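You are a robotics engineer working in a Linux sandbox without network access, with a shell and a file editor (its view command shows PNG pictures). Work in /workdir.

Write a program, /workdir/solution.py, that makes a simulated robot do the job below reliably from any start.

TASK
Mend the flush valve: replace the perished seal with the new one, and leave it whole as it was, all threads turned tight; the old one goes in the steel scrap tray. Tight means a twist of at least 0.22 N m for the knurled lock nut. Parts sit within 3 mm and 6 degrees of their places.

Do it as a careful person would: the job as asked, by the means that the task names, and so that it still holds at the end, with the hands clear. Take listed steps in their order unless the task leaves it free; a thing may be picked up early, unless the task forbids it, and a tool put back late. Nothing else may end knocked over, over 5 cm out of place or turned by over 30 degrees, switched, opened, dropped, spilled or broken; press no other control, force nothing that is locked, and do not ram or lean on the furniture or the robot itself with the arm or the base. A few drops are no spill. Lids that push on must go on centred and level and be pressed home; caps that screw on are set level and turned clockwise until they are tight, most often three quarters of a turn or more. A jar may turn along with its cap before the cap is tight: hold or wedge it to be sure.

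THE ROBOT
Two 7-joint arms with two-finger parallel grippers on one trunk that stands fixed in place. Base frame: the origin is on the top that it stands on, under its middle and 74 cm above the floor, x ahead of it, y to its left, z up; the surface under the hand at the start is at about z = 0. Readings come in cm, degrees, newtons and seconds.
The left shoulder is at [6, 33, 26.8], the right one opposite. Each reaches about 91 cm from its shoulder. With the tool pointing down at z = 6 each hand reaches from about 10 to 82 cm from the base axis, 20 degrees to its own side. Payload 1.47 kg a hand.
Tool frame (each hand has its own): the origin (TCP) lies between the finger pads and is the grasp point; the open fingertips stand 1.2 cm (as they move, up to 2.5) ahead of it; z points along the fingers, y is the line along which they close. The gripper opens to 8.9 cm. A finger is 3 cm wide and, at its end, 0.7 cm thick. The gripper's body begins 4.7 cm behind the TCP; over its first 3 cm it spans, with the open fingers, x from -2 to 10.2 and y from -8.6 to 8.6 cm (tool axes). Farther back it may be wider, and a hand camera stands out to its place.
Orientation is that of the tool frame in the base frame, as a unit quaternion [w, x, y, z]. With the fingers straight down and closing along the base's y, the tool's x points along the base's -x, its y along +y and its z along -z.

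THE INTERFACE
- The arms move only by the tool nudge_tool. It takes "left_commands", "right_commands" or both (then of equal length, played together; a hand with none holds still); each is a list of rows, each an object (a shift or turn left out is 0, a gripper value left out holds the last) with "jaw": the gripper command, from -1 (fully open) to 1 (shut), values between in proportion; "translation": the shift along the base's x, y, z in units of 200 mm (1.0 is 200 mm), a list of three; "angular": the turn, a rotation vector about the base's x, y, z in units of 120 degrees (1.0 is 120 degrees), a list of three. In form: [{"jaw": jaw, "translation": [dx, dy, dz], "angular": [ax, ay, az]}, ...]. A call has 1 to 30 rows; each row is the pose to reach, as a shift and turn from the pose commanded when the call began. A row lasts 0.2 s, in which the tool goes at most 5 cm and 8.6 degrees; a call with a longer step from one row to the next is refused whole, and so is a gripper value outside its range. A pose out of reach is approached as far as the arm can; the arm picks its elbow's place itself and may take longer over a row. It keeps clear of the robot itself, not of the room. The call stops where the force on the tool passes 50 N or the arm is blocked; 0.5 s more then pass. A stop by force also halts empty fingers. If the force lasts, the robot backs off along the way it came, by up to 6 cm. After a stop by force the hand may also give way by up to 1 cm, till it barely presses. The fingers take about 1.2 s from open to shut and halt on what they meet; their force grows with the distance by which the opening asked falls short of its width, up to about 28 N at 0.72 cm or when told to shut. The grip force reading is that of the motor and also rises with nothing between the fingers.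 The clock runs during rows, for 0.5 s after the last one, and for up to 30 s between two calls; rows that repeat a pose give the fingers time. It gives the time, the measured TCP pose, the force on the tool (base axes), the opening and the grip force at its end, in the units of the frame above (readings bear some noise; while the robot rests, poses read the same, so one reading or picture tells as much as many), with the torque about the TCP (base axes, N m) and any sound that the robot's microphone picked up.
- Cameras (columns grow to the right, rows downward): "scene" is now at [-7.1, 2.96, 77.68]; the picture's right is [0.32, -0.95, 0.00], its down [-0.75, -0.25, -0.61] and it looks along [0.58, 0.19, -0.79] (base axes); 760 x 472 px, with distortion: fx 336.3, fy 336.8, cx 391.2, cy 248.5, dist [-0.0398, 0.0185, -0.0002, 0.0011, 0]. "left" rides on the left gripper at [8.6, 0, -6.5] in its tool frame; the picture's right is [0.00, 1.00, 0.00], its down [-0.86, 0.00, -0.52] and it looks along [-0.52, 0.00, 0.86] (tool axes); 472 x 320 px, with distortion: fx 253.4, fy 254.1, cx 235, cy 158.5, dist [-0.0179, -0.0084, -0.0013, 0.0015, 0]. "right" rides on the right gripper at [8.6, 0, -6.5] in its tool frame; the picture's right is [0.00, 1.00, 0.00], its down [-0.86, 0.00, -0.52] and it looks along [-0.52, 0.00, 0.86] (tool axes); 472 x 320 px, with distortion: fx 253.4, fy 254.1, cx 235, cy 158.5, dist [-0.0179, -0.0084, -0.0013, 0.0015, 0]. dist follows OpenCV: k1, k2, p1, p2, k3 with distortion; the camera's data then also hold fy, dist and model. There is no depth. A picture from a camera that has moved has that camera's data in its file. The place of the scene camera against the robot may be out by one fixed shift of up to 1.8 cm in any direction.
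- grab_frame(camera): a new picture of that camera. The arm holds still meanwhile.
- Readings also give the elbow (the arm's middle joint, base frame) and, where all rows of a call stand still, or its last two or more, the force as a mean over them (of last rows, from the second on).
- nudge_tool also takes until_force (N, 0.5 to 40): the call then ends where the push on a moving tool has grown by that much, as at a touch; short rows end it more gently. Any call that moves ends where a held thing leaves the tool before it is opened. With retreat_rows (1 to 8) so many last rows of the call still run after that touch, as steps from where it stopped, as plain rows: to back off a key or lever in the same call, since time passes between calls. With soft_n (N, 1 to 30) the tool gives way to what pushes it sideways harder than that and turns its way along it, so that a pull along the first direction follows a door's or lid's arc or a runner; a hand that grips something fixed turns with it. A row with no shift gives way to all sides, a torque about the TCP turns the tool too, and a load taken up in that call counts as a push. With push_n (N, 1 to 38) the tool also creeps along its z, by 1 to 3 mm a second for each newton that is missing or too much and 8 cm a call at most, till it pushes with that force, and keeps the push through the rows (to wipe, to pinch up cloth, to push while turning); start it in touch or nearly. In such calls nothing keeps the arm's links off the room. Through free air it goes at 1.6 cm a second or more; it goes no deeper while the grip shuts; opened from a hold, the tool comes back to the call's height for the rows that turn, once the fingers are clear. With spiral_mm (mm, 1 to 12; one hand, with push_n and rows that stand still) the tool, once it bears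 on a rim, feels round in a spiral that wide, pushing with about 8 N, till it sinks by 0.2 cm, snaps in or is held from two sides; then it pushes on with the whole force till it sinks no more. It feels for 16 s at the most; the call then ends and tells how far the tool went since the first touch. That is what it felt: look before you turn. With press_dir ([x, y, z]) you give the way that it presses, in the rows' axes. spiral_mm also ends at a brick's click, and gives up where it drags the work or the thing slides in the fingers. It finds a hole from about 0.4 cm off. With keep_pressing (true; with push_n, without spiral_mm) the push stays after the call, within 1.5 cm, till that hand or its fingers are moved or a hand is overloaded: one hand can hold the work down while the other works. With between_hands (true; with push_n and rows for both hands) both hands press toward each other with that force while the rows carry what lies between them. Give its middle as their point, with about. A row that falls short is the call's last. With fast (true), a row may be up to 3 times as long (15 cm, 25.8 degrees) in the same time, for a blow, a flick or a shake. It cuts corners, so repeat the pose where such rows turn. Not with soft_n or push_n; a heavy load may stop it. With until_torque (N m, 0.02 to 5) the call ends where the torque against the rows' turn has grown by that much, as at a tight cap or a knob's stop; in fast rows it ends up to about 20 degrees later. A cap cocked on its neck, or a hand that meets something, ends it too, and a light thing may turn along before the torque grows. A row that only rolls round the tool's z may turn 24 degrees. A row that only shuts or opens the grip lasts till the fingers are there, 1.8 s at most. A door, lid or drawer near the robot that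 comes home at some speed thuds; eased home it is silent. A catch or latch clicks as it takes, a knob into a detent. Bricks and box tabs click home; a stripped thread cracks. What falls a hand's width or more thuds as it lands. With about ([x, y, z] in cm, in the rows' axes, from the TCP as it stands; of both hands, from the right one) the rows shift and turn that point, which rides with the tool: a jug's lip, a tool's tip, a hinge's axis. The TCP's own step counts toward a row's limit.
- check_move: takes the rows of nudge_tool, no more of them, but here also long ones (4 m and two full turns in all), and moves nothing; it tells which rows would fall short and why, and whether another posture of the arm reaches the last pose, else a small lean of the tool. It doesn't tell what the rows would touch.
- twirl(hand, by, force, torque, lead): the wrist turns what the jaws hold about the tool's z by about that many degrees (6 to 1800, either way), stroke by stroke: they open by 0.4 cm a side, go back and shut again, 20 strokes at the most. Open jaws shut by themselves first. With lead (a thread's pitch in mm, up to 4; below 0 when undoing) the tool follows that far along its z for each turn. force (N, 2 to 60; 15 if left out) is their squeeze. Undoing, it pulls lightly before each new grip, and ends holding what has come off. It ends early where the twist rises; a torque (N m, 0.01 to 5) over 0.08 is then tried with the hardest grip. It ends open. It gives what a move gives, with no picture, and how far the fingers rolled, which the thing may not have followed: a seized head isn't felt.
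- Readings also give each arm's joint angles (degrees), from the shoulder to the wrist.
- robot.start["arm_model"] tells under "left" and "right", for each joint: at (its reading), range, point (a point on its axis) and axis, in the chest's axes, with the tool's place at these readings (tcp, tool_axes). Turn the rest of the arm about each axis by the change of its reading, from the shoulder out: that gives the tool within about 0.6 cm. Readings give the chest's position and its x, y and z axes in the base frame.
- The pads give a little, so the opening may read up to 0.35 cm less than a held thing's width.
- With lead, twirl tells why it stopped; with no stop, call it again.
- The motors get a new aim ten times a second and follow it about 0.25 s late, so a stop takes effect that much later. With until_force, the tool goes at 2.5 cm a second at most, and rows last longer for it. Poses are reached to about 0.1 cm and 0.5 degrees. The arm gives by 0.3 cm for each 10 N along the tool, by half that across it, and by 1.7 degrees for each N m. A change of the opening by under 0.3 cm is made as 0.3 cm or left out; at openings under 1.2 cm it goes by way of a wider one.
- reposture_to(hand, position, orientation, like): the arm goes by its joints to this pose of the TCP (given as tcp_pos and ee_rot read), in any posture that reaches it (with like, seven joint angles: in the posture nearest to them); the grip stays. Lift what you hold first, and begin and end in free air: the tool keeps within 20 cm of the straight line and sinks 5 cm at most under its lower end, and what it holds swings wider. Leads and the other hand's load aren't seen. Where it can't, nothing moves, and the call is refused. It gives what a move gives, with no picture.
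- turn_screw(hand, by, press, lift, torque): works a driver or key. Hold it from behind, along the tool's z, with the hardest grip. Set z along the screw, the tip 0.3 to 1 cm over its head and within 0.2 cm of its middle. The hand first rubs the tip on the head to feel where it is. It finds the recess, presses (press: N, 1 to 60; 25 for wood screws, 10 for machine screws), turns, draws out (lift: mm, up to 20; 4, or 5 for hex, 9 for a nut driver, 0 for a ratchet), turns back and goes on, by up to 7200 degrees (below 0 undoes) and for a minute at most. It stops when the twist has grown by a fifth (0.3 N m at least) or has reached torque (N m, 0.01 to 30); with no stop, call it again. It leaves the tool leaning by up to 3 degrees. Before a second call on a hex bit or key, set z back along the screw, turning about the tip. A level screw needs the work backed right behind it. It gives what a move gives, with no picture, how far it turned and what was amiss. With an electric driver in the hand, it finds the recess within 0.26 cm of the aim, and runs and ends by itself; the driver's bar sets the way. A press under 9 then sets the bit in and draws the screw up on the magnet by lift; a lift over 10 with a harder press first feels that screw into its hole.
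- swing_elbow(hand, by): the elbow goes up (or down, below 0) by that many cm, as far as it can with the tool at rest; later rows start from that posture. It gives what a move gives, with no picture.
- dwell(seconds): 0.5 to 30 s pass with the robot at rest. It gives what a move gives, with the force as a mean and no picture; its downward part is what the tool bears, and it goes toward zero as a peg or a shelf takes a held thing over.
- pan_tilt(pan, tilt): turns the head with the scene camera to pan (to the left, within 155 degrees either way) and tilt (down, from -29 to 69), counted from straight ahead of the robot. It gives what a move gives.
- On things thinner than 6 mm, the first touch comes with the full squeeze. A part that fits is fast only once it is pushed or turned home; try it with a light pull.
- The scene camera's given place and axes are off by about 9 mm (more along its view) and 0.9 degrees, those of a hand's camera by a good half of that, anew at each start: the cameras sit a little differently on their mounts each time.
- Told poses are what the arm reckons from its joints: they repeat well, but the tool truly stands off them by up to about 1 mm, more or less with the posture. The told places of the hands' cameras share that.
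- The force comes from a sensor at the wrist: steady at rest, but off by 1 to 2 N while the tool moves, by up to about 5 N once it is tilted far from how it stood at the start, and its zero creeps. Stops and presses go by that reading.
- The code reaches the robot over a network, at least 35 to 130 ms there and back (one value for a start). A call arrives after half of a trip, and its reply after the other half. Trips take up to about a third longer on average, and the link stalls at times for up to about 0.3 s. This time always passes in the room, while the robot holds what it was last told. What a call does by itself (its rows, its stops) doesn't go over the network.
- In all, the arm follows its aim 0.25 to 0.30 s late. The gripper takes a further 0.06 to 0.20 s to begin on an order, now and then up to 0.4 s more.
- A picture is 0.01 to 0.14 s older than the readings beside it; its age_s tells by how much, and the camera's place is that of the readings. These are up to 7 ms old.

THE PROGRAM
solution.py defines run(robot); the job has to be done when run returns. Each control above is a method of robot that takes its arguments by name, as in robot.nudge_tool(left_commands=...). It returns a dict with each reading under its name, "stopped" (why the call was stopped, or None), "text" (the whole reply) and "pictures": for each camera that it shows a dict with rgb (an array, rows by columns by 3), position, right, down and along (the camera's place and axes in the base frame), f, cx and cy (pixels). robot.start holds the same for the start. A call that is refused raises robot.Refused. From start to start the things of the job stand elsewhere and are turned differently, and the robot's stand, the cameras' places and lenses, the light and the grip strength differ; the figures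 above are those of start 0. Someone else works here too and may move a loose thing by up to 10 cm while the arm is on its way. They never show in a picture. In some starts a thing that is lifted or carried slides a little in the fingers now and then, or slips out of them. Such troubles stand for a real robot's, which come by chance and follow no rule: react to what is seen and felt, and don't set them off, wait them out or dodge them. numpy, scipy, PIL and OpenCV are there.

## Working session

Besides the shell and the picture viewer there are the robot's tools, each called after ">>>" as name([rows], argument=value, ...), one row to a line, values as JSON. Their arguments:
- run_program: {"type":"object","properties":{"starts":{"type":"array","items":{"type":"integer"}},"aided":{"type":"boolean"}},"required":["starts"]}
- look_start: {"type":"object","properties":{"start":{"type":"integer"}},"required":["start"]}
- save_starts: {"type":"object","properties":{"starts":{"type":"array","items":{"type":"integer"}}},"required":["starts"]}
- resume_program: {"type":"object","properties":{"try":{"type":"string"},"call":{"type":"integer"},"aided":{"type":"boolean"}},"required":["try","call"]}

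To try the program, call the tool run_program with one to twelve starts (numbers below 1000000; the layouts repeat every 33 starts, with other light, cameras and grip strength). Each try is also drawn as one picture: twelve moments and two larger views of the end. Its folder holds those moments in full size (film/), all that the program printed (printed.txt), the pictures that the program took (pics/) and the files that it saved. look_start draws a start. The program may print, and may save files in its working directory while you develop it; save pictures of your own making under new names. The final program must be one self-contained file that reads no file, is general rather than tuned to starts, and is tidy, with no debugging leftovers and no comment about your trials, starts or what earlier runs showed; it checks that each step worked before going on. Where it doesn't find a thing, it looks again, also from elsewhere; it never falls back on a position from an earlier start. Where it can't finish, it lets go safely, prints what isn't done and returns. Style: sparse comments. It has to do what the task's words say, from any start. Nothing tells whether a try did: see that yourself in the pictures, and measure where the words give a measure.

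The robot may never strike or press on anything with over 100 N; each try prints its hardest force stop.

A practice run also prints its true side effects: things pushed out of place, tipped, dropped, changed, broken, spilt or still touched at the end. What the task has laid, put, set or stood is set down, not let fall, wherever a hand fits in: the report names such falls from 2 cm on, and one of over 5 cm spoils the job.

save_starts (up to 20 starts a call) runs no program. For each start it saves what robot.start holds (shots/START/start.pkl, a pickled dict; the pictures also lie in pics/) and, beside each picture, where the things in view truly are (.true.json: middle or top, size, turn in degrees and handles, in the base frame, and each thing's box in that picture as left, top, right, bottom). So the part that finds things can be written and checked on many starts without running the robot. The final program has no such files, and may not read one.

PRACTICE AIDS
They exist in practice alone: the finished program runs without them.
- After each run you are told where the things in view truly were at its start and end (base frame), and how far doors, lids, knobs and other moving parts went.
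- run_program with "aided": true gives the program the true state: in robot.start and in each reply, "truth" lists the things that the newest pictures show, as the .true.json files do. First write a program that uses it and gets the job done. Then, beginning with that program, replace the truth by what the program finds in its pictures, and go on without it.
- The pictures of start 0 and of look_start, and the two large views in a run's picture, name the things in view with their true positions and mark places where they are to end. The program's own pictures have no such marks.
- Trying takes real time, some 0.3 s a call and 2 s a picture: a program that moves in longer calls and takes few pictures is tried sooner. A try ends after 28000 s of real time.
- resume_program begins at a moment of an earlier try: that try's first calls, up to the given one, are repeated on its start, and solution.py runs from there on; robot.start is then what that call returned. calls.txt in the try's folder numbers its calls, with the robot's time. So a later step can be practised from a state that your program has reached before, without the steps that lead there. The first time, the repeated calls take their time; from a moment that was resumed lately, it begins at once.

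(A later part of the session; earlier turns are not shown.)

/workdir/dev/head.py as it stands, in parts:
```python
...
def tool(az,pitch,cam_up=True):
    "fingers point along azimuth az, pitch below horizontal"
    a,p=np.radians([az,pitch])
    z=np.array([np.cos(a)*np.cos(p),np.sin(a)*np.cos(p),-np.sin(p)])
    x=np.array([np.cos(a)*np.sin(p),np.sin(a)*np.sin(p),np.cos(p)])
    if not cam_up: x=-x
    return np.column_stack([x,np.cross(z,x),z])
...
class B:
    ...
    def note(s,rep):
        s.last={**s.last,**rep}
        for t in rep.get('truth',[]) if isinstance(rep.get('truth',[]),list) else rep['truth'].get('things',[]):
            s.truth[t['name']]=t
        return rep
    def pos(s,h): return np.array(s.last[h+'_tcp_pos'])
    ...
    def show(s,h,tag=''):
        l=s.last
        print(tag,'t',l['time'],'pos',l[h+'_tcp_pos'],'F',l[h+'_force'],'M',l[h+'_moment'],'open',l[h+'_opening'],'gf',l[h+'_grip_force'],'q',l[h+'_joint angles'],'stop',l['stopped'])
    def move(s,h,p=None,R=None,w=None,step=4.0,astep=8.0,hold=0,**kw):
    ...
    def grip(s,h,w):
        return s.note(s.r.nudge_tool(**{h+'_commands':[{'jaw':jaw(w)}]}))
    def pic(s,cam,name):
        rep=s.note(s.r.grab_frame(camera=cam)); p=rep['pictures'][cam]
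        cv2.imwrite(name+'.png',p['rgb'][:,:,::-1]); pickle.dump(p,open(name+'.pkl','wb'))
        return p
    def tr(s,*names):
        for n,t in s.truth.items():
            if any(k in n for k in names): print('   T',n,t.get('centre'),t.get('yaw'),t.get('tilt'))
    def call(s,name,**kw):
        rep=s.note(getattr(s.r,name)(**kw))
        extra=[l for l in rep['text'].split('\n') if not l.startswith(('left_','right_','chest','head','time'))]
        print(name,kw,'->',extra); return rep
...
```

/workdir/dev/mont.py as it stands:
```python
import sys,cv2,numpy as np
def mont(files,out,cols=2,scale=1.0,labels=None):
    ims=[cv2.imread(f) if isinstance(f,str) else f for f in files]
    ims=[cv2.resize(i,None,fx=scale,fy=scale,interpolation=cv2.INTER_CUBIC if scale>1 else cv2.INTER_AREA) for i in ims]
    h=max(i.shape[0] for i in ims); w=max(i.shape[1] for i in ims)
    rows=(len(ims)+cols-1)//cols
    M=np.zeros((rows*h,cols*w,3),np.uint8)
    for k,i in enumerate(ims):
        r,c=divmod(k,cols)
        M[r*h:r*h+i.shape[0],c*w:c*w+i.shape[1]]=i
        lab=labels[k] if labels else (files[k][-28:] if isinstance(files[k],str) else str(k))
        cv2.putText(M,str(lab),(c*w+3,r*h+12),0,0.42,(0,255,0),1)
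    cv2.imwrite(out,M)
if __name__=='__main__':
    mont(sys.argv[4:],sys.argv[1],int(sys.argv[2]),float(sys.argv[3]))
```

>>> run_program(starts=[0], aided=true)

```text
start 0: the program ran to its end; ended at 18 s after 22 calls; force stops 0; side effects: fv nut is still touched; picture: runs/006_start0/film.png
truly, at the start (base frame, cm): flush valve base middle [48.2, 24.7, 8.1], turned 177.0 degrees; new seal middle [25.1, 28.5, 2.3], turned 179.0 degrees; overflow tube middle [48.2, 24.7, 8.2], turned 177.0 degrees; valve float middle [48.2, 24.7, 6.0], turned 177.0 degrees; valve housing middle [48.2, 24.7, 7.8], turned 177.0 degrees; knurled lock nut middle [48.2, 24.7, 15.2], turned 177.0 degrees; perished seal middle [48.2, 24.7, 3.5], turned 177.0 degrees; scrap top [78.9, 28.2, 0.4], turned 154.0 degrees; valve leaflet middle [53.8, -13.7, 13.3], turned 172.0 degrees; seal board middle [25.1, 28.5, 1.4], turned 179.0 degrees; small t-shirt middle [13.9, -12.8, 3.2], its own corners (two of the hem, then the upper outer ends) [[13.5, -4.9, 0.1], [14.3, -12.1, 0.1], [4.1, -17.7, 0.1], [21.6, -7.3, 0.1]], the middle of its top edge [11.7, -21.2, 0.5], 21% lying open
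truly, at the end (base frame, cm): flush valve base middle [48.7, 24.4, 8.0], turned -173.0 degrees; new seal middle [25.1, 28.5, 2.3], turned 179.0 degrees; overflow tube middle [48.7, 24.4, 8.2], turned -173.0 degrees; valve float middle [48.7, 24.4, 6.0], turned -173.0 degrees; valve housing middle [48.7, 24.4, 7.8], turned -173.0 degrees; knurled lock nut middle [48.7, 24.4, 15.2], turned -96.0 degrees; perished seal middle [48.7, 24.4, 3.4], turned -173.0 degrees; scrap top [78.9, 28.2, 0.4], turned 154.0 degrees; seal board middle [25.1, 28.5, 1.4], turned 179.0 degrees; valve leaflet middle [53.8, -13.7, 13.3], turned 172.0 degrees; steel scrap tray middle [78.9, 28.2, 1.4], turned 154.0 degrees; small t-shirt middle [13.9, -12.8, 3.2], its own corners (two of the hem, then the upper outer ends) [[13.5, -4.9, 0.1], [14.3, -12.1, 0.1], [4.1, -17.7, 0.1], [21.6, -7.3, 0.1]], the middle of its top edge [11.7, -21.2, 0.5], 21% lying open
4, -5.3, 50.7, -164.7] stop None
roll 15 {'push_n': 20, 'keep_pressing': True} ["left joints allow a turn about the tool's z of: [60.0, -320.0]"]
 t 11.5 pos [48.73, 24.42, 16.13] F [1.8, -3.7, 16.6] M [0.0, 0.02, -0.14] open 3.33 gf 27.4 q [69.2, -4.5, -57.3, 131.7, -5.0, 49.6, -150.1] stop None
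   T flush valve base [48.7, 24.4, 8.1] -173.0 0
   T valve housing [48.7, 24.4, 7.8] -173.0 0
   T knurled lock nut [48.7, 24.4, 15.2] -170.0 0
roll 15 {'push_n': 20, 'keep_pressing': True} ["left joints allow a turn about the tool's z of: [40.0, -310.0]"]
 t 12.7 pos [48.76, 24.43, 16.08] F [-0.5, -2.2, 19.7] M [0.11, -0.02, -0.05] open 3.33 gf 27.9 q [67.9, -3.8, -56.0, 131.4, -4.4, 49.9, -135.4] stop None
   T flush valve base [48.7, 24.4, 8.0] -173.0 0
   T valve housing [48.7, 24.4, 7.8] -173.0 0
   T knurled lock nut [48.7, 24.4, 15.2] -155.0 0
roll 15 {'push_n': 20, 'keep_pressing': True} ["left joints allow a turn about the tool's z of: [50.0, -290.0]"]
 t 13.9 pos [48.72, 24.45, 16.06] F [0.0, -1.8, 19.6] M [0.1, 0.04, -0.04] open 3.33 gf 27.7 q [66.6, -3.6, -54.7, 131.3, -4.1, 50.0, -120.7] stop None
   T flush valve base [48.7, 24.4, 8.0] -173.0 0
   T valve housing [48.7, 24.4, 7.8] -173.0 0
   T knurled lock nut [48.7, 24.4, 15.2] -141.0 0
roll 15 {'push_n': 20, 'keep_pressing': True} ["left joints allow a turn about the tool's z of: [110.0, -280.0]"]
 t 15.2 pos [48.71, 24.46, 16.06] F [0.1, -2.0, 19.6] M [0.07, 0.12, -0.03] open 3.33 gf 28.4 q [65.3, -3.6, -53.4, 131.4, -4.2, 49.9, -105.6] stop None
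   T flush valve base [48.7, 24.4, 8.0] -173.0 0
   T valve housing [48.7, 24.4, 7.8] -173.0 0
   T knurled lock nut [48.7, 24.4, 15.2] -126.0 0
roll 15 {'push_n': 20, 'keep_pressing': True} ["left joints allow a turn about the tool's z of: [80.0, -260.0]"]
 t 16.4 pos [48.71, 24.47, 16.05] F [0.3, -2.4, 19.1] M [-0.01, 0.13, -0.01] open 3.33 gf 27.5 q [64.0, -3.4, -52.3, 131.3, -3.7, 50.0, -90.9] stop None
   T flush valve base [48.7, 24.4, 8.0] -173.0 0
   T valve housing [48.7, 24.4, 7.8] -173.0 0
   T knurled lock nut [48.7, 24.4, 15.2] -111.0 0
roll 15 {'push_n': 20, 'keep_pressing': True} ["left joints allow a turn about the tool's z of: [140.0, -250.0]"]
 t 17.6 pos [48.71, 24.47, 16.05] F [-0.7, -1.9, 21.6] M [0.03, 0.17, -0.04] open 3.33 gf 28.1 q [62.9, -3.2, -51.1, 131.2, -3.7, 50.1, -76.2] stop None
   T flush valve base [48.7, 24.4, 8.0] -173.0 0
   T valve housing [48.7, 24.4, 7.8] -173.0 0
   T knurled lock nut [48.7, 24.4, 15.2] -96.0 0
```

```bash
cd /workdir; head -22 runs/006_start0/printed.txt | cut -c1-220; python3 dev/mont.py /tmp/m.png 2 1.5 runs/006_start0/{a,b,c_r,d3_r}.png
```

```text
 t 2.4 pos [35.97, 8.04, 34.99] F [-0.1, 1.5, -0.3] M [-0.18, -0.03, -0.06] open 8.89 gf 0.0 q [96.1, -20.6, -38.5, 124.2, -15.5, 42.9, -175.4] stop None
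 t 3.8 pos [36.07, 7.98, 19.98] F [-0.3, 1.9, -0.1] M [-0.23, -0.04, -0.07] open 8.89 gf 0.1 q [121.6, -15.2, -70.5, 139.7, -28.5, 17.3, -166.8] stop None
 t 5.5 pos [48.16, 24.71, 22.03] F [0.0, -0.2, 0.0] M [0.03, 0.01, -0.01] open 5.49 gf 0.0 q [69.9, -12.3, -55.6, 125.4, -11.5, 62.4, -159.6] stop None
 t 6.6 pos [48.27, 24.75, 16.23] F [0.3, -0.1, 0.1] M [0.03, 0.03, 0.0] open 5.49 gf 0.1 q [70.8, -5.2, -59.0, 131.4, -5.7, 51.4, -164.6] stop None
 t 8.1 pos [48.21, 24.74, 16.17] F [-0.2, -0.6, 0.4] M [0.04, -0.02, 0.0] open 3.33 gf 27.9 q [70.6, -5.5, -58.8, 131.8, -6.1, 51.0, -164.2] stop None
   T flush valve base [48.2, 24.7, 8.1] 177.0 0
   T valve float [48.2, 24.7, 6.0] 177.0 0
   T valve housing [48.2, 24.7, 7.8] 177.0 0
   T knurled lock nut [48.2, 24.7, 15.2] 177.0 0
   T valve leaflet [53.8, -13.7, 13.3] 172.0 0
 t 10.3 pos [48.49, 24.67, 16.2] F [-6.2, 1.3, 19.6] M [0.1, 0.12, 0.02] open 3.33 gf 27.7 q [70.7, -4.8, -58.9, 131.4, -5.3, 50.7, -164.7] stop None
roll 15 {'push_n': 20, 'keep_pressing': True} ["left joints allow a turn about the tool's z of: [60.0, -320.0]"]
 t 11.5 pos [48.73, 24.42, 16.13] F [1.8, -3.7, 16.6] M [0.0, 0.02, -0.14] open 3.33 gf 27.4 q [69.2, -4.5, -57.3, 131.7, -5.0, 49.6, -150.1] stop None
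   T flush valve base [48.7, 24.4, 8.1] -173.0 0
   T valve housing [48.7, 24.4, 7.8] -173.0 0
   T knurled lock nut [48.7, 24.4, 15.2] -170.0 0
roll 15 {'push_n': 20, 'keep_pressing': True} ["left joints allow a turn about the tool's z of: [40.0, -310.0]"]
 t 12.7 pos [48.76, 24.43, 16.08] F [-0.5, -2.2, 19.7] M [0.11, -0.02, -0.05] open 3.33 gf 27.9 q [67.9, -3.8, -56.0, 131.4, -4.4, 49.9, -135.4] stop None
   T flush valve base [48.7, 24.4, 8.0] -173.0 0
   T valve housing [48.7, 24.4, 7.8] -173.0 0
   T knurled lock nut [48.7, 24.4, 15.2] -155.0 0
roll 15 {'push_n': 20, 'keep_pressing': True} ["left joints allow a turn about the tool's z of: [50.0, -290.0]"]
```

View /tmp/m.png

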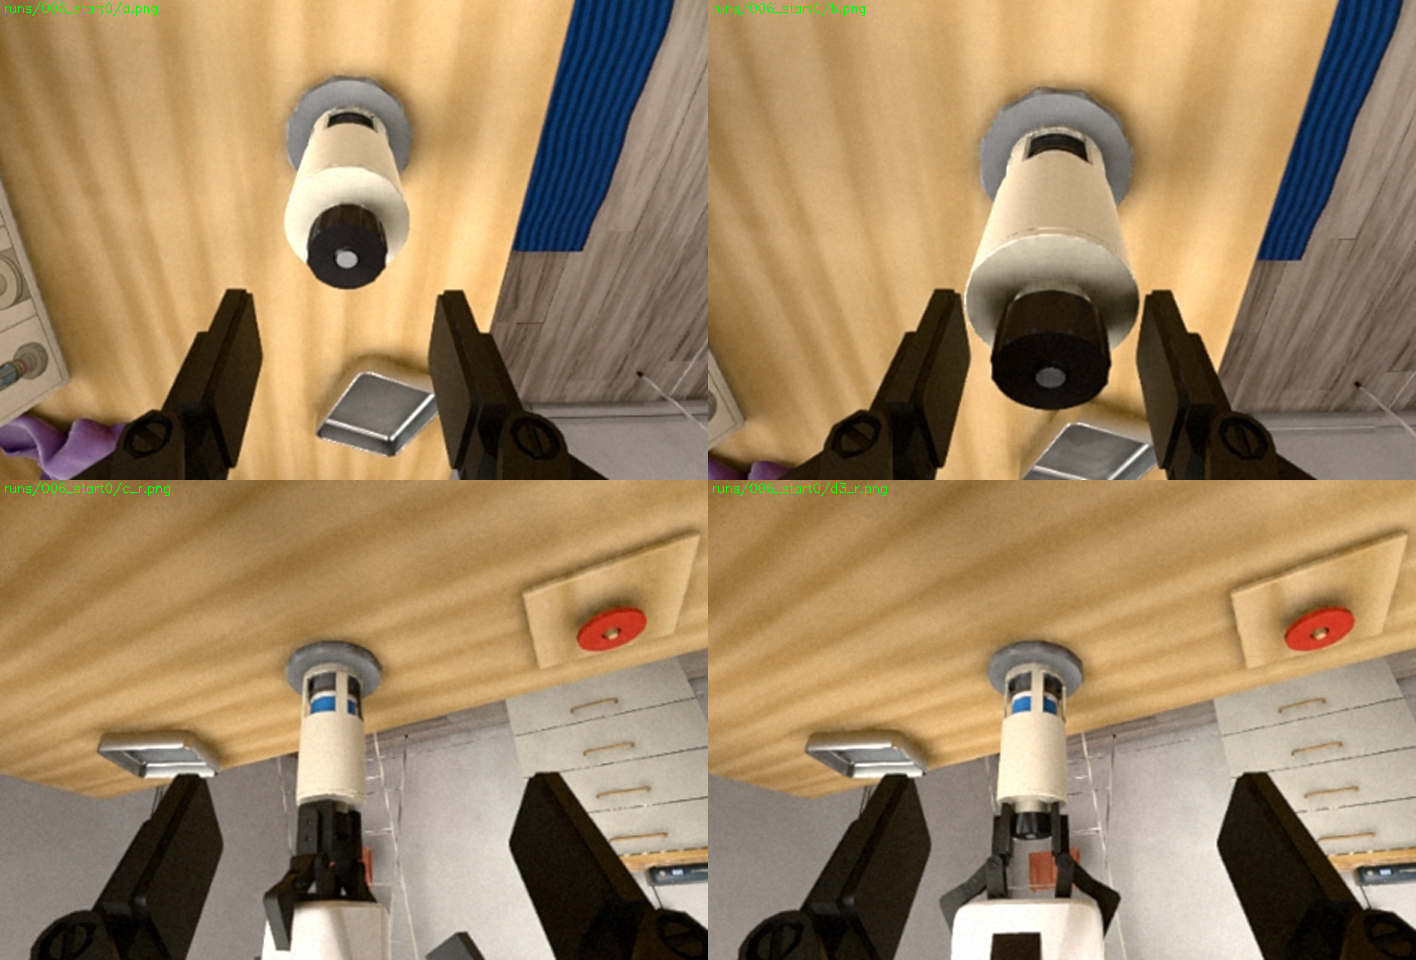

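```bash
cd /workdir; cat > dev/e3.py <<'E'
def run(robot):
    b=B(robot)
    Z=np.array([0,0,1.])
    b.grip('left',4.6); b.show('left')
    b.move('left',b.pos('left')+0.8*Z); b.show('left')
    for k in range(8):
        b.call('twirl',hand='left',by=-180,force=15,lead=-2); b.show('left'); b.pic('right','d%d_r'%k); b.tr('base','housing','nut')
        if b.last['left_opening']<3.6: break
    b.move('left',b.pos('left')+3*Z,step=0.5); b.show('left'); b.pic('right','e_r'); b.pic('left','e_l');b.tr('base','housing','nut')
E
cat dev/head.py dev/e3.py > solution.py
```

```text
(no output)
```

>>> resume_program(try="runs/006_start0", call=21, aided=true)

```text
start 0: the program ran to its end; ended at 93 s after 13 calls; force stops 0; side effects: fv nut is still touched; picture: runs/007_start0/film.png
truly, at the start (base frame, cm): flush valve base middle [48.2, 24.7, 8.1], turned 177.0 degrees; new seal middle [25.1, 28.5, 2.3], turned 179.0 degrees; overflow tube middle [48.2, 24.7, 8.2], turned 177.0 degrees; valve float middle [48.2, 24.7, 6.0], turned 177.0 degrees; valve housing middle [48.2, 24.7, 7.8], turned 177.0 degrees; knurled lock nut middle [48.2, 24.7, 15.2], turned 177.0 degrees; perished seal middle [48.2, 24.7, 3.5], turned 177.0 degrees; scrap top [78.9, 28.2, 0.4], turned 154.0 degrees; valve leaflet middle [53.8, -13.7, 13.3], turned 172.0 degrees; seal board middle [25.1, 28.5, 1.4], turned 179.0 degrees; small t-shirt middle [13.9, -12.8, 3.2], its own corners (two of the hem, then the upper outer ends) [[13.5, -4.9, 0.1], [14.3, -12.1, 0.1], [4.1, -17.7, 0.1], [21.6, -7.3, 0.1]], the middle of its top edge [11.7, -21.2, 0.5], 21% lying open
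truly, at the end (base frame, cm): flush valve base middle [48.1, 24.2, 11.7], turned 82.0 degrees; new seal middle [25.1, 28.5, 2.3], turned 179.0 degrees; overflow tube middle [48.1, 24.2, 11.8], turned 82.0 degrees; valve float middle [48.1, 24.3, 9.6], turned 82.0 degrees; valve housing middle [48.1, 24.2, 11.4], turned 82.0 degrees; knurled lock nut middle [48.2, 24.2, 19.0], turned -96.0 degrees; perished seal middle [48.1, 24.3, 7.1], turned 82.0 degrees; scrap top [78.9, 28.2, 0.4], turned 154.0 degrees; valve leaflet middle [53.8, -13.7, 13.3], turned 172.0 degrees; seal board middle [25.1, 28.5, 1.4], turned 179.0 degrees; small t-shirt middle [13.9, -12.8, 3.2], its own corners (two of the hem, then the upper outer ends) [[13.5, -4.9, 0.1], [14.3, -12.1, 0.1], [4.1, -17.7, 0.1], [21.6, -7.3, 0.1]], the middle of its top edge [11.7, -21.2, 0.5], 21% lying open; steel scrap tray middle [78.9, 28.2, 1.4], turned 154.0 degrees
 t 19.8 pos [48.51, 24.57, 15.7] F [1.0, -2.6, 10.5] M [-0.02, -0.02, -0.05] open 4.55 gf 0.1 q [62.8, -2.8, -51.2, 131.4, -2.7, 50.1, -76.9] stop None
 t 21.1 pos [48.2, 24.73, 15.76] F [-0.1, 0.1, 1.3] M [0.0, -0.03, 0.0] open 4.55 gf 0.3 q [62.5, -4.0, -50.8, 132.2, -4.4, 50.0, -75.4] stop None
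twirl {'hand': 'left', 'by': -180, 'force': 15, 'lead': -2} -> ['fingers rolled: -180.0', 'strokes: 2']
 t 32.9 pos [48.42, 24.5, 16.03] F [0.0, 0.0, 0.1] M [0.01, 0.01, 0.0] open 4.89 gf 0.1 q [48.4, -2.2, -36.8, 130.6, -1.9, 51.7, 103.1] stop None
   T flush valve base [48.2, 24.8, 8.1] -148.0 0
   T valve housing [48.2, 24.8, 7.8] -147.0 0
   T knurled lock nut [48.2, 24.8, 15.3] 84.0 0
twirl {'hand': 'left', 'by': -180, 'force': 15, 'lead': -2} -> ['fingers rolled: -180.0', 'strokes: 2']
 t 53.0 pos [48.31, 24.6, 16.13] F [-0.1, -0.1, 0.0] M [0.02, -0.02, 0.0] open 4.89 gf 0.1 q [37.4, -2.2, -25.9, 130.7, -1.4, 51.9, 102.9] stop None
   T flush valve base [48.2, 24.2, 8.1] -80.0 0
   T valve housing [48.2, 24.3, 7.8] -80.0 0
   T knurled lock nut [48.2, 24.2, 15.3] -96.0 0
twirl {'hand': 'left', 'by': -180, 'force': 15, 'lead': -2} -> ['fingers rolled: -180.0', 'strokes: 2']
 t 73.0 pos [48.35, 24.63, 16.18] F [0.1, 0.1, -0.1] M [0.0, 0.01, 0.0] open 4.89 gf 0.2 q [29.0, -2.0, -17.8, 130.6, -0.3, 52.0, 102.0] stop None
   T flush valve base [48.2, 25.0, 8.1] -43.0 0
   T valve housing [48.2, 25.0, 7.8] -43.0 0
   T knurled lock nut [48.2, 25.0, 15.4] 84.0 0
twirl {'hand': 'left', 'by': -180, 'force': 15, 'lead': -2} -> ['fingers rolled: -180.0', 'strokes: 2', 'stopped: it has come off its thread and is still held']
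 t 90.7 pos [48.27, 24.58, 16.58] F [-0.1, 0.1, -2.6] M [-0.01, -0.01, 0.0] open 3.33 gf 27.7 q [22.7, -2.6, -11.7, 130.5, 0.3, 52.5, 101.5] stop it has come off its thread and is still held
   T flush valve base [48.2, 24.3, 8.5] 82.0 1
   T valve housing [48.1, 24.3, 8.3] 82.0 1
   T knurled lock nut [48.3, 24.3, 15.9] -96.0 1
 t 92.5 pos [48.25, 24.53, 19.76] F [0.0, 0.3, -2.7] M [-0.04, 0.0, 0.0] open 3.33 gf 27.6 q [22.5, -5.1, -11.3, 127.6, -0.2, 57.9, 102.0] stop None
   T flush valve base [48.1, 24.2, 11.7] 82.0 1
   T valve housing [48.1, 24.2, 11.4] 82.0 1
   T knurled lock nut [48.2, 24.2, 19.0] -96.0 1
```

```bash
cd /workdir; cat > dev/e3.py <<'E'
def run(robot):
    b=B(robot)
    Z=np.array([0,0,1.])
    def st(tag):
        b.pic('right','x'); T=b.truth; l=b.last
        print(tag,l['time'],l['left_tcp_pos'],'F',l['left_force'],'Mz',l['left_moment'][2],'q7',l['left_joint angles'][6],'base',T['flush valve base']['centre'],T['flush valve base']['yaw'],'nut',T['knurled lock nut']['centre'],T['knurled lock nut']['yaw'])
    def roll(deg,per=20,**kw):
        n=int(np.ceil(abs(deg)/per))
        rows=[{'angular':[0,0,deg*k/n/120]} for k in range(1,n+1)]
        b.note(robot.nudge_tool(left_commands=rows,**kw))
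        if b.last['stopped']: print(b.last['stopped'])
    for k in range(5):
        roll(165-b.last['left_joint angles'][6],push_n=6); st('turned')
        b.note(robot.nudge_tool(left_commands=[{'translation':[0,0,0.5/20]}]*4)); st('lifted')
        if b.last['left_force'][2]>-1.5: break
        b.note(robot.nudge_tool(left_commands=[{'translation':[0,0,-0.3/20]}]*2)); st('down')
        b.grip('left',4.6)
        roll(-165-b.last['left_joint angles'][6],per=24); st('back')
        b.grip('left',0); st('grip')
        b.note(robot.nudge_tool(left_commands=[{}]*5,push_n=6)); st('push')
    b.move('left',b.pos('left')+3*Z,step=0.5); st('up'); b.pic('right','e_r'); b.pic('left','e_l')
E
cat dev/head.py dev/e3.py > solution.py
```

```text
(no output)
```

>>> resume_program(try="runs/006_start0", call=21, aided=true)

```text
start 0: the program ran to its end; ended at 24 s after 8 calls; force stops 0; side effects: fv nut is still touched; picture: runs/008_start0/film.png
truly, at the start (base frame, cm): flush valve base middle [48.2, 24.7, 8.1], turned 177.0 degrees; new seal middle [25.1, 28.5, 2.3], turned 179.0 degrees; overflow tube middle [48.2, 24.7, 8.2], turned 177.0 degrees; valve float middle [48.2, 24.7, 6.0], turned 177.0 degrees; valve housing middle [48.2, 24.7, 7.8], turned 177.0 degrees; knurled lock nut middle [48.2, 24.7, 15.2], turned 177.0 degrees; perished seal middle [48.2, 24.7, 3.5], turned 177.0 degrees; scrap top [78.9, 28.2, 0.4], turned 154.0 degrees; valve leaflet middle [53.8, -13.7, 13.3], turned 172.0 degrees; seal board middle [25.1, 28.5, 1.4], turned 179.0 degrees; small t-shirt middle [13.9, -12.8, 3.2], its own corners (two of the hem, then the upper outer ends) [[13.5, -4.9, 0.1], [14.3, -12.1, 0.1], [4.1, -17.7, 0.1], [21.6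, -7.3, 0.1]], the middle of its top edge [11.7, -21.2, 0.5], 21% lying open
truly, at the end (base frame, cm): flush valve base middle [48.2, 24.8, 11.1], turned -166.0 degrees; new seal middle [25.1, 28.5, 2.3], turned 179.0 degrees; overflow tube middle [48.2, 24.8, 11.3], turned -166.0 degrees; valve float middle [48.2, 24.8, 9.1], turned -166.0 degrees; valve housing middle [48.2, 24.8, 10.9], turned -166.0 degrees; knurled lock nut middle [48.2, 24.7, 18.4], turned 145.0 degrees; perished seal middle [48.3, 24.8, 6.5], turned -166.0 degrees; scrap top [78.9, 28.2, 0.4], turned 154.0 degrees; valve leaflet middle [53.8, -13.7, 13.3], turned 172.0 degrees; seal board middle [25.1, 28.5, 1.4], turned 179.0 degrees; small t-shirt middle [13.9, -12.8, 3.2], its own corners (two of the hem, then the upper outer ends) [[13.5, -4.9, 0.1], [14.3, -12.1, 0.1], [4.1, -17.7, 0.1], [21.6, -7.3, 0.1]], the middle of its top edge [11.7, -21.2, 0.5], 21% lying open; steel scrap tray middle [78.9, 28.2, 1.4], turned 154.0 degrees
turned 21.0 [48.54, 24.83, 16.22] F [1.7, 2.6, 7.6] Mz -0.04 q7 163.8 base [48.6, 24.9, 8.1] -166.0 nut [48.5, 24.8, 15.4] 145.0
lifted 22.4 [48.27, 24.76, 16.19] F [1.3, 0.5, 0.0] Mz 0.02 q7 164.1 base [48.3, 24.8, 8.1] -166.0 nut [48.3, 24.8, 15.4] 145.0
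up 24.2 [48.22, 24.73, 19.25] F [0.0, -0.2, -2.7] Mz 0.0 q7 165.3 base [48.2, 24.8, 11.2] -166.0 nut [48.2, 24.7, 18.4] 145.0
```

```bash
cd /workdir; sed -i 's#0.5/20\]}\]\*4#0.95/20]}]*4#; s#-0.3/20\]}\]\*2#-0.45/20]}]*2#' dev/e3.py; cat dev/head.py dev/e3.py > solution.py
```

```text
(no output)
```

>>> resume_program(try="runs/006_start0", call=21, aided=true)

```text
start 0: the program ran to its end; ended at 90 s after 69 calls; force stops 0; side effects: fv nut is still touched; picture: runs/009_start0/film.png
truly, at the start (base frame, cm): flush valve base middle [48.2, 24.7, 8.1], turned 177.0 degrees; new seal middle [25.1, 28.5, 2.3], turned 179.0 degrees; overflow tube middle [48.2, 24.7, 8.2], turned 177.0 degrees; valve float middle [48.2, 24.7, 6.0], turned 177.0 degrees; valve housing middle [48.2, 24.7, 7.8], turned 177.0 degrees; knurled lock nut middle [48.2, 24.7, 15.2], turned 177.0 degrees; perished seal middle [48.2, 24.7, 3.5], turned 177.0 degrees; scrap top [78.9, 28.2, 0.4], turned 154.0 degrees; valve leaflet middle [53.8, -13.7, 13.3], turned 172.0 degrees; seal board middle [25.1, 28.5, 1.4], turned 179.0 degrees; small t-shirt middle [13.9, -12.8, 3.2], its own corners (two of the hem, then the upper outer ends) [[13.5, -4.9, 0.1], [14.3, -12.1, 0.1], [4.1, -17.7, 0.1], [21.6, -7.3, 0.1]], the middle of its top edge [11.7, -21.2, 0.5], 21% lying open
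truly, at the end (base frame, cm): flush valve base middle [48.3, 24.7, 10.7], turned -148.0 degrees; new seal middle [25.1, 28.5, 2.3], turned 179.0 degrees; overflow tube middle [48.3, 24.7, 10.9], turned -148.0 degrees; valve float middle [48.3, 24.7, 8.7], turned -148.0 degrees; valve housing middle [48.3, 24.7, 10.5], turned -148.0 degrees; knurled lock nut middle [48.3, 24.7, 18.6], turned 21.0 degrees; perished seal middle [48.3, 24.7, 6.1], turned -148.0 degrees; scrap top [78.9, 28.2, 0.4], turned 154.0 degrees; valve leaflet middle [53.8, -13.7, 13.3], turned 172.0 degrees; seal board middle [25.1, 28.5, 1.4], turned 179.0 degrees; small t-shirt middle [13.9, -12.8, 3.2], its own corners (two of the hem, then the upper outer ends) [[13.5, -4.9, 0.1], [14.3, -12.1, 0.1], [4.1, -17.7, 0.1], [21.6, -7.3, 0.1]], the middle of its top edge [11.7, -21.2, 0.5], 21% lying open; steel scrap tray middle [78.9, 28.2, 1.4], turned 154.0 degrees
-0.01 q7 -164.6 base [48.3, 24.7, 8.1] -157.0 nut [48.3, 24.7, 15.5] 113.0
turned 49.1 [48.38, 24.66, 16.53] F [-0.1, 0.0, 6.9] Mz -0.03 q7 163.8 base [48.4, 24.7, 8.1] -155.0 nut [48.4, 24.7, 15.6] 83.0
lifted 50.5 [48.22, 24.72, 16.96] F [-0.2, -0.1, -2.5] Mz -0.01 q7 164.0 base [48.2, 24.7, 8.5] -155.0 nut [48.2, 24.7, 16.0] 83.0
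down 51.5 [48.21, 24.72, 16.55] F [0.0, -0.2, -2.6] Mz 0.0 q7 164.0 base [48.2, 24.7, 8.1] -155.0 nut [48.2, 24.7, 15.6] 83.0
back 56.1 [48.24, 24.77, 16.64] F [-0.1, 0.1, -0.1] Mz 0.0 q7 -164.8 base [48.2, 24.8, 8.1] -155.0 nut [48.2, 24.8, 15.6] 83.0
grip 57.6 [48.24, 24.77, 16.63] F [-0.2, 0.1, 0.1] Mz 0.0 q7 -164.6 base [48.2, 24.8, 8.1] -155.0 nut [48.2, 24.8, 15.6] 83.0
push 59.2 [48.28, 24.76, 16.63] F [-3.0, 0.7, 5.9] Mz 0.0 q7 -164.7 base [48.2, 24.7, 8.1] -155.0 nut [48.2, 24.7, 15.6] 83.0
turned 63.2 [48.49, 24.65, 16.76] F [1.4, 0.6, 7.3] Mz -0.04 q7 164.4 base [48.5, 24.7, 8.1] -148.0 nut [48.4, 24.7, 15.7] 52.0
lifted 64.7 [48.25, 24.76, 17.15] F [-0.2, 0.0, -2.7] Mz -0.01 q7 164.5 base [48.2, 24.8, 8.5] -148.0 nut [48.2, 24.8, 16.2] 52.0
down 65.7 [48.28, 24.75, 16.76] F [0.2, 0.2, -1.5] Mz 0.0 q7 164.4 base [48.3, 24.8, 8.1] -148.0 nut [48.2, 24.8, 15.7] 52.0
back 70.3 [48.23, 24.72, 16.81] F [-0.1, -0.2, -0.1] Mz -0.01 q7 -164.7 base [48.3, 24.8, 8.1] -148.0 nut [48.3, 24.8, 15.7] 52.0
grip 71.7 [48.22, 24.72, 16.79] F [-0.1, 0.9, 0.1] Mz 0.0 q7 -164.5 base [48.3, 24.8, 8.1] -148.0 nut [48.3, 24.7, 15.7] 52.0
push 73.3 [48.27, 24.74, 16.79] F [-2.8, 1.5, 6.1] Mz -0.03 q7 -164.6 base [48.3, 24.8, 8.1] -148.0 nut [48.3, 24.7, 15.7] 52.0
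turned 77.4 [48.3, 24.75, 16.93] F [-3.9, 0.5, 8.4] Mz -0.03 q7 164.0 base [48.3, 24.7, 8.1] -148.0 nut [48.4, 24.7, 15.9] 22.0
lifted 78.8 [48.24, 24.77, 17.48] F [-0.1, 0.0, -2.7] Mz 0.0 q7 164.1 base [48.3, 24.7, 8.6] -148.0 nut [48.3, 24.7, 16.4] 22.0
down 79.8 [48.27, 24.72, 17.05] F [-0.1, -0.1, -2.6] Mz -0.01 q7 164.1 base [48.3, 24.7, 8.2] -148.0 nut [48.3, 24.7, 16.0] 22.0
back 84.4 [48.25, 24.71, 17.09] F [-0.1, 0.2, 0.1] Mz 0.0 q7 -164.6 base [48.4, 24.7, 8.1] -148.0 nut [48.4, 24.7, 15.9] 21.0
grip 85.9 [48.25, 24.7, 17.09] F [-0.2, -0.5, 0.1] Mz -0.02 q7 -164.4 base [48.4, 24.7, 8.1] -148.0 nut [48.4, 24.7, 15.9] 21.0
push 87.5 [48.29, 24.69, 17.09] F [-3.0, 0.2, 6.2] Mz 0.0 q7 -164.4 base [48.4, 24.7, 8.1] -148.0 nut [48.4, 24.7, 15.9] 21.0
up 89.3 [48.21, 24.72, 19.78] F [-0.3, 0.0, -2.8] Mz -0.01 q7 -164.2 base [48.3, 24.7, 10.8] -148.0 nut [48.3, 24.7, 18.6] 21.0
```

```bash
cd /workdir; cat $(ls -d runs/* | tail -1)/printed.txt
```

```text
turned 21.0 [48.54, 24.83, 16.22] F [1.7, 2.6, 7.6] Mz -0.04 q7 163.8 base [48.6, 24.9, 8.1] -166.0 nut [48.5, 24.8, 15.4] 145.0
lifted 22.4 [48.23, 24.8, 16.59] F [0.0, -0.1, -2.8] Mz -0.01 q7 164.1 base [48.2, 24.9, 8.5] -166.0 nut [48.2, 24.8, 15.8] 145.0
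down 23.4 [48.29, 24.75, 16.18] F [-0.2, 0.0, -2.1] Mz 0.0 q7 163.8 base [48.3, 24.8, 8.1] -166.0 nut [48.3, 24.8, 15.4] 145.0
back 28.1 [48.27, 24.72, 16.24] F [-0.2, -0.1, 0.1] Mz -0.01 q7 -164.0 base [48.3, 24.9, 8.1] -166.0 nut [48.3, 24.9, 15.3] 145.0
grip 29.5 [48.28, 24.75, 16.24] F [0.0, 0.5, 0.3] Mz 0.0 q7 -163.8 base [48.3, 24.8, 8.1] -166.0 nut [48.3, 24.7, 15.4] 145.0
push 31.1 [48.33, 24.79, 16.21] F [-1.4, 1.8, 5.8] Mz -0.03 q7 -164.1 base [48.3, 24.8, 8.1] -166.0 nut [48.3, 24.8, 15.4] 145.0
turned 35.1 [48.43, 24.7, 16.34] F [1.7, 0.0, 6.0] Mz -0.02 q7 163.2 base [48.5, 24.7, 8.1] -156.0 nut [48.4, 24.7, 15.5] 114.0
lifted 36.6 [48.27, 24.73, 16.81] F [-0.1, -0.2, -2.4] Mz 0.0 q7 163.6 base [48.3, 24.7, 8.5] -156.0 nut [48.2, 24.7, 15.9] 114.0
down 37.6 [48.25, 24.75, 16.38] F [-0.2, 0.0, -2.8] Mz 0.0 q7 163.5 base [48.2, 24.7, 8.1] -156.0 nut [48.2, 24.7, 15.5] 114.0
back 42.2 [48.27, 24.72, 16.39] F [-0.2, 0.0, -0.1] Mz 0.0 q7 -164.5 base [48.3, 24.8, 8.1] -157.0 nut [48.3, 24.8, 15.5] 113.0
grip 43.4 [48.27, 24.73, 16.4] F [-0.1, 0.6, 0.3] Mz 0.0 q7 -164.6 base [48.3, 24.7, 8.1] -157.0 nut [48.3, 24.7, 15.5] 113.0
push 45.1 [48.28, 24.74, 16.4] F [-1.6, 1.8, 5.7] Mz -0.01 q7 -164.6 base [48.3, 24.7, 8.1] -157.0 nut [48.3, 24.7, 15.5] 113.0
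turned 49.1 [48.38, 24.66, 16.53] F [-0.1, 0.0, 6.9] Mz -0.03 q7 163.8 base [48.4, 24.7, 8.1] -155.0 nut [48.4, 24.7, 15.6] 83.0
lifted 50.5 [48.22, 24.72, 16.96] F [-0.2, -0.1, -2.5] Mz -0.01 q7 164.0 base [48.2, 24.7, 8.5] -155.0 nut [48.2, 24.7, 16.0] 83.0
down 51.5 [48.21, 24.72, 16.55] F [0.0, -0.2, -2.6] Mz 0.0 q7 164.0 base [48.2, 24.7, 8.1] -155.0 nut [48.2, 24.7, 15.6] 83.0
back 56.1 [48.24, 24.77, 16.64] F [-0.1, 0.1, -0.1] Mz 0.0 q7 -164.8 base [48.2, 24.8, 8.1] -155.0 nut [48.2, 24.8, 15.6] 83.0
grip 57.6 [48.24, 24.77, 16.63] F [-0.2, 0.1, 0.1] Mz 0.0 q7 -164.6 base [48.2, 24.8, 8.1] -155.0 nut [48.2, 24.8, 15.6] 83.0
push 59.2 [48.28, 24.76, 16.63] F [-3.0, 0.7, 5.9] Mz 0.0 q7 -164.7 base [48.2, 24.7, 8.1] -155.0 nut [48.2, 24.7, 15.6] 83.0
turned 63.2 [48.49, 24.65, 16.76] F [1.4, 0.6, 7.3] Mz -0.04 q7 164.4 base [48.5, 24.7, 8.1] -148.0 nut [48.4, 24.7, 15.7] 52.0
lifted 64.7 [48.25, 24.76, 17.15] F [-0.2, 0.0, -2.7] Mz -0.01 q7 164.5 base [48.2, 24.8, 8.5] -148.0 nut [48.2, 24.8, 16.2] 52.0
down 65.7 [48.28, 24.75, 16.76] F [0.2, 0.2, -1.5] Mz 0.0 q7 164.4 base [48.3, 24.8, 8.1] -148.0 nut [48.2, 24.8, 15.7] 52.0
back 70.3 [48.23, 24.72, 16.81] F [-0.1, -0.2, -0.1] Mz -0.01 q7 -164.7 base [48.3, 24.8, 8.1] -148.0 nut [48.3, 24.8, 15.7] 52.0
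grip 71.7 [48.22, 24.72, 16.79] F [-0.1, 0.9, 0.1] Mz 0.0 q7 -164.5 base [48.3, 24.8, 8.1] -148.0 nut [48.3, 24.7, 15.7] 52.0
push 73.3 [48.27, 24.74, 16.79] F [-2.8, 1.5, 6.1] Mz -0.03 q7 -164.6 base [48.3, 24.8, 8.1] -148.0 nut [48.3, 24.7, 15.7] 52.0
turned 77.4 [48.3, 24.75, 16.93] F [-3.9, 0.5, 8.4] Mz -0.03 q7 164.0 base [48.3, 24.7, 8.1] -148.0 nut [48.4, 24.7, 15.9] 22.0
lifted 78.8 [48.24, 24.77, 17.48] F [-0.1, 0.0, -2.7] Mz 0.0 q7 164.1 base [48.3, 24.7, 8.6] -148.0 nut [48.3, 24.7, 16.4] 22.0
down 79.8 [48.27, 24.72, 17.05] F [-0.1, -0.1, -2.6] Mz -0.01 q7 164.1 base [48.3, 24.7, 8.2] -148.0 nut [48.3, 24.7, 16.0] 22.0
back 84.4 [48.25, 24.71, 17.09] F [-0.1, 0.2, 0.1] Mz 0.0 q7 -164.6 base [48.4, 24.7, 8.1] -148.0 nut [48.4, 24.7, 15.9] 21.0
grip 85.9 [48.25, 24.7, 17.09] F [-0.2, -0.5, 0.1] Mz -0.02 q7 -164.4 base [48.4, 24.7, 8.1] -148.0 nut [48.4, 24.7, 15.9] 21.0
push 87.5 [48.29, 24.69, 17.09] F [-3.0, 0.2, 6.2] Mz 0.0 q7 -164.4 base [48.4, 24.7, 8.1] -148.0 nut [48.4, 24.7, 15.9] 21.0
up 89.3 [48.21, 24.72, 19.78] F [-0.3, 0.0, -2.8] Mz -0.01 q7 -164.2 base [48.3, 24.7, 10.8] -148.0 nut [48.3, 24.7, 18.6] 21.0
```

```bash
cd /workdir; tail -8 runs/009_start0/calls.txt; cat > dev/e3.py <<'E'
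def run(robot):
    b=B(robot)
    Z=np.array([0,0,1.])
    def st(tag):
        b.pic('right','x'); T=b.truth; l=b.last
        print(tag,l['time'],l['left_tcp_pos'],'F',l['left_force'],'Mz',l['left_moment'][2],'base',T['flush valve base']['centre'],T['flush valve base']['yaw'],'nut',T['knurled lock nut']['centre'],T['knurled lock nut']['yaw'])
    def roll(deg,per=20,**kw):
        n=int(np.ceil(abs(deg)/per))
        rows=[{'angular':[0,0,deg*k/n/120]} for k in range(1,n+1)]
        b.note(robot.nudge_tool(left_commands=rows,**kw))
        if b.last['stopped']: print(b.last['stopped'])
    for k in range(9):
        roll(165-b.last['left_joint angles'][6],push_n=6); st('turned')
        b.note(robot.nudge_tool(left_commands=[{'translation':[0,0,0.95/20]}]*4))
        if b.last['left_force'][2]>-1.5: st('lifted'); break
        b.note(robot.nudge_tool(left_commands=[{'translation':[0,0,-0.45/20]}]*2))
        b.grip('left',4.6)
        roll(-165-b.last['left_joint angles'][6],per=24)
        b.grip('left',0)
        b.note(robot.nudge_tool(left_commands=[{}]*5,push_n=6))
    b.move('left',b.pos('left')+3*Z,step=0.5); st('up'); b.pic('right','e_r'); b.pic('left','e_l')
E
cat dev/head.py dev/e3.py > solution.py
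```

```text
83 85.9 s nudge_tool
84 85.9 s grab_frame
85 87.5 s nudge_tool
86 87.5 s grab_frame
87 89.3 s nudge_tool
88 89.4 s grab_frame
89 89.4 s grab_frame
90 89.5 s grab_frame
```

>>> resume_program(try="runs/009_start0", call=86, aided=true)

```text
start 0: the program ran to its end; ended at 109 s after 16 calls; force stops 0; side effects: fv nut is still touched; picture: runs/010_start0/film.png
truly, at the start (base frame, cm): flush valve base middle [48.2, 24.7, 8.1], turned 177.0 degrees; new seal middle [25.1, 28.5, 2.3], turned 179.0 degrees; overflow tube middle [48.2, 24.7, 8.2], turned 177.0 degrees; valve float middle [48.2, 24.7, 6.0], turned 177.0 degrees; valve housing middle [48.2, 24.7, 7.8], turned 177.0 degrees; knurled lock nut middle [48.2, 24.7, 15.2], turned 177.0 degrees; perished seal middle [48.2, 24.7, 3.5], turned 177.0 degrees; scrap top [78.9, 28.2, 0.4], turned 154.0 degrees; valve leaflet middle [53.8, -13.7, 13.3], turned 172.0 degrees; seal board middle [25.1, 28.5, 1.4], turned 179.0 degrees; small t-shirt middle [13.9, -12.8, 3.2], its own corners (two of the hem, then the upper outer ends) [[13.5, -4.9, 0.1], [14.3, -12.1, 0.1], [4.1, -17.7, 0.1], [21.6, -7.3, 0.1]], the middle of its top edge [11.7, -21.2, 0.5], 21% lying open
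truly, at the end (base frame, cm): flush valve base middle [48.4, 24.7, 8.1], turned -146.0 degrees; new seal middle [25.1, 28.5, 2.3], turned 179.0 degrees; overflow tube middle [48.4, 24.7, 8.2], turned -146.0 degrees; valve float middle [48.4, 24.7, 6.0], turned -146.0 degrees; valve housing middle [48.4, 24.7, 7.8], turned -146.0 degrees; knurled lock nut middle [48.4, 24.7, 19.6], turned -41.0 degrees; perished seal middle [48.4, 24.7, 3.5], turned -146.0 degrees; scrap top [78.9, 28.2, 0.4], turned 154.0 degrees; valve leaflet middle [53.8, -13.7, 13.3], turned 172.0 degrees; seal board middle [25.1, 28.5, 1.4], turned 179.0 degrees; small t-shirt middle [13.9, -12.8, 3.2], its own corners (two of the hem, then the upper outer ends) [[13.5, -4.9, 0.1], [14.3, -12.1, 0.1], [4.1, -17.7, 0.1], [21.6, -7.3, 0.1]], the middle of its top edge [11.7, -21.2, 0.5], 21% lying open; steel scrap tray middle [78.9, 28.2, 1.4], turned 154.0 degrees
turned 91.5 [48.35, 24.82, 17.24] F [-2.2, 0.3, 7.2] Mz -0.03 base [48.4, 24.8, 8.1] -147.0 nut [48.5, 24.8, 16.0] -10.0
turned 105.4 [48.38, 24.78, 17.48] F [-1.7, -0.1, 6.5] Mz 0.0 base [48.4, 24.7, 8.1] -146.0 nut [48.5, 24.7, 16.1] -41.0
lifted 106.8 [48.27, 24.74, 17.97] F [0.0, 0.1, -0.1] Mz -0.02 base [48.4, 24.7, 8.1] -146.0 nut [48.4, 24.7, 16.6] -41.0
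up 108.6 [48.24, 24.73, 20.98] F [-0.2, 0.0, -0.4] Mz 0.0 base [48.4, 24.7, 8.1] -146.0 nut [48.3, 24.7, 19.6] -41.0
```

```bash
cd /workdir; tail -3 runs/010_start0/calls.txt; cat >> dev/head.py <<'E'
    def st(s,h,tag,*names):
        l=s.last
        print(tag,l['time'],l[h+'_tcp_pos'],'F',l[h+'_force'],'M',l[h+'_moment'],'w',l[h+'_opening'],l['stopped'] or '',*[(n[-8:],t['centre'],t['yaw'],t['tilt']) for n,t in s.truth.items() if any(k in n for k in names)])
E
cat > dev/e4.py <<'E'
def run(robot):
    b=B(robot)
    Z=np.array([0,0,1.]); D=tool(180,90); L='left'
    v=np.array([48.4,24.7,0])
    def st(tag,*n): b.pic('right',tag+'_r'); b.st(L,tag,*n)
    b.move(L,v+22*Z,tool(90,90)); b.move(L,v+23*Z,D); b.pic(L,'nutheld')
    b.move(L,[60,28,22],D); b.move(L,[60,28,4],D); 
    b.move(L,[60,28,1.5],D,step=0.3,until_force=3); st('nutdown','nut')
    b.grip(L,5); b.move(L,[60,28,22],D,w=8); b.move(L,v+22*Z,D); b.pic(L,'rod'); st('rod','nut')
    b.move(L,v+13.6*Z,D,step=2); st('hs','hous'); b.grip(L,0); st('hg','hous','base')
    b.move(L,v+15*Z,D,step=0.3,hold=3); st('h1','hous','base')
    b.move(L,v+31*Z,D,step=1.5,hold=3); st('h2','hous','base'); b.pic(L,'hheld')
    b.move(L,[62,19,31],D); b.move(L,[62,19,14],D); b.move(L,[62,19,11],D,step=0.3,until_force=3); st('hdown','hous')
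    b.grip(L,8); b.move(L,[62,19,24],D); b.move(L,v+22*Z,D,w=6); b.pic(L,'tube'); st('tube','hous')
    b.move(L,v+13.2*Z,D,step=2); b.pic(L,'tube2'); b.grip(L,0); st('tg','tube','float','base'); b.pic(L,'tube3')
    b.move(L,v+15*Z,D,step=0.3,hold=3); st('t1','tube','float','base','peri')
    b.move(L,v+28*Z,D,step=1.5,hold=3); st('t2','tube','float','base','peri'); b.pic(L,'theld')
    b.move(L,[68,28,28],D); b.move(L,[68,28,11],D); b.move(L,[68,28,8],D,step=0.3,until_force=3); st('tdown','tube','float')
    b.grip(L,6); b.move(L,[68,28,24],D); b.move(L,v+22*Z,D,w=8); b.pic(L,'seal'); st('seal','tube','float')
E
cat dev/head.py dev/e4.py > solution.py
```

```text
100 108.7 s grab_frame
101 108.7 s grab_frame
102 108.8 s grab_frame
```

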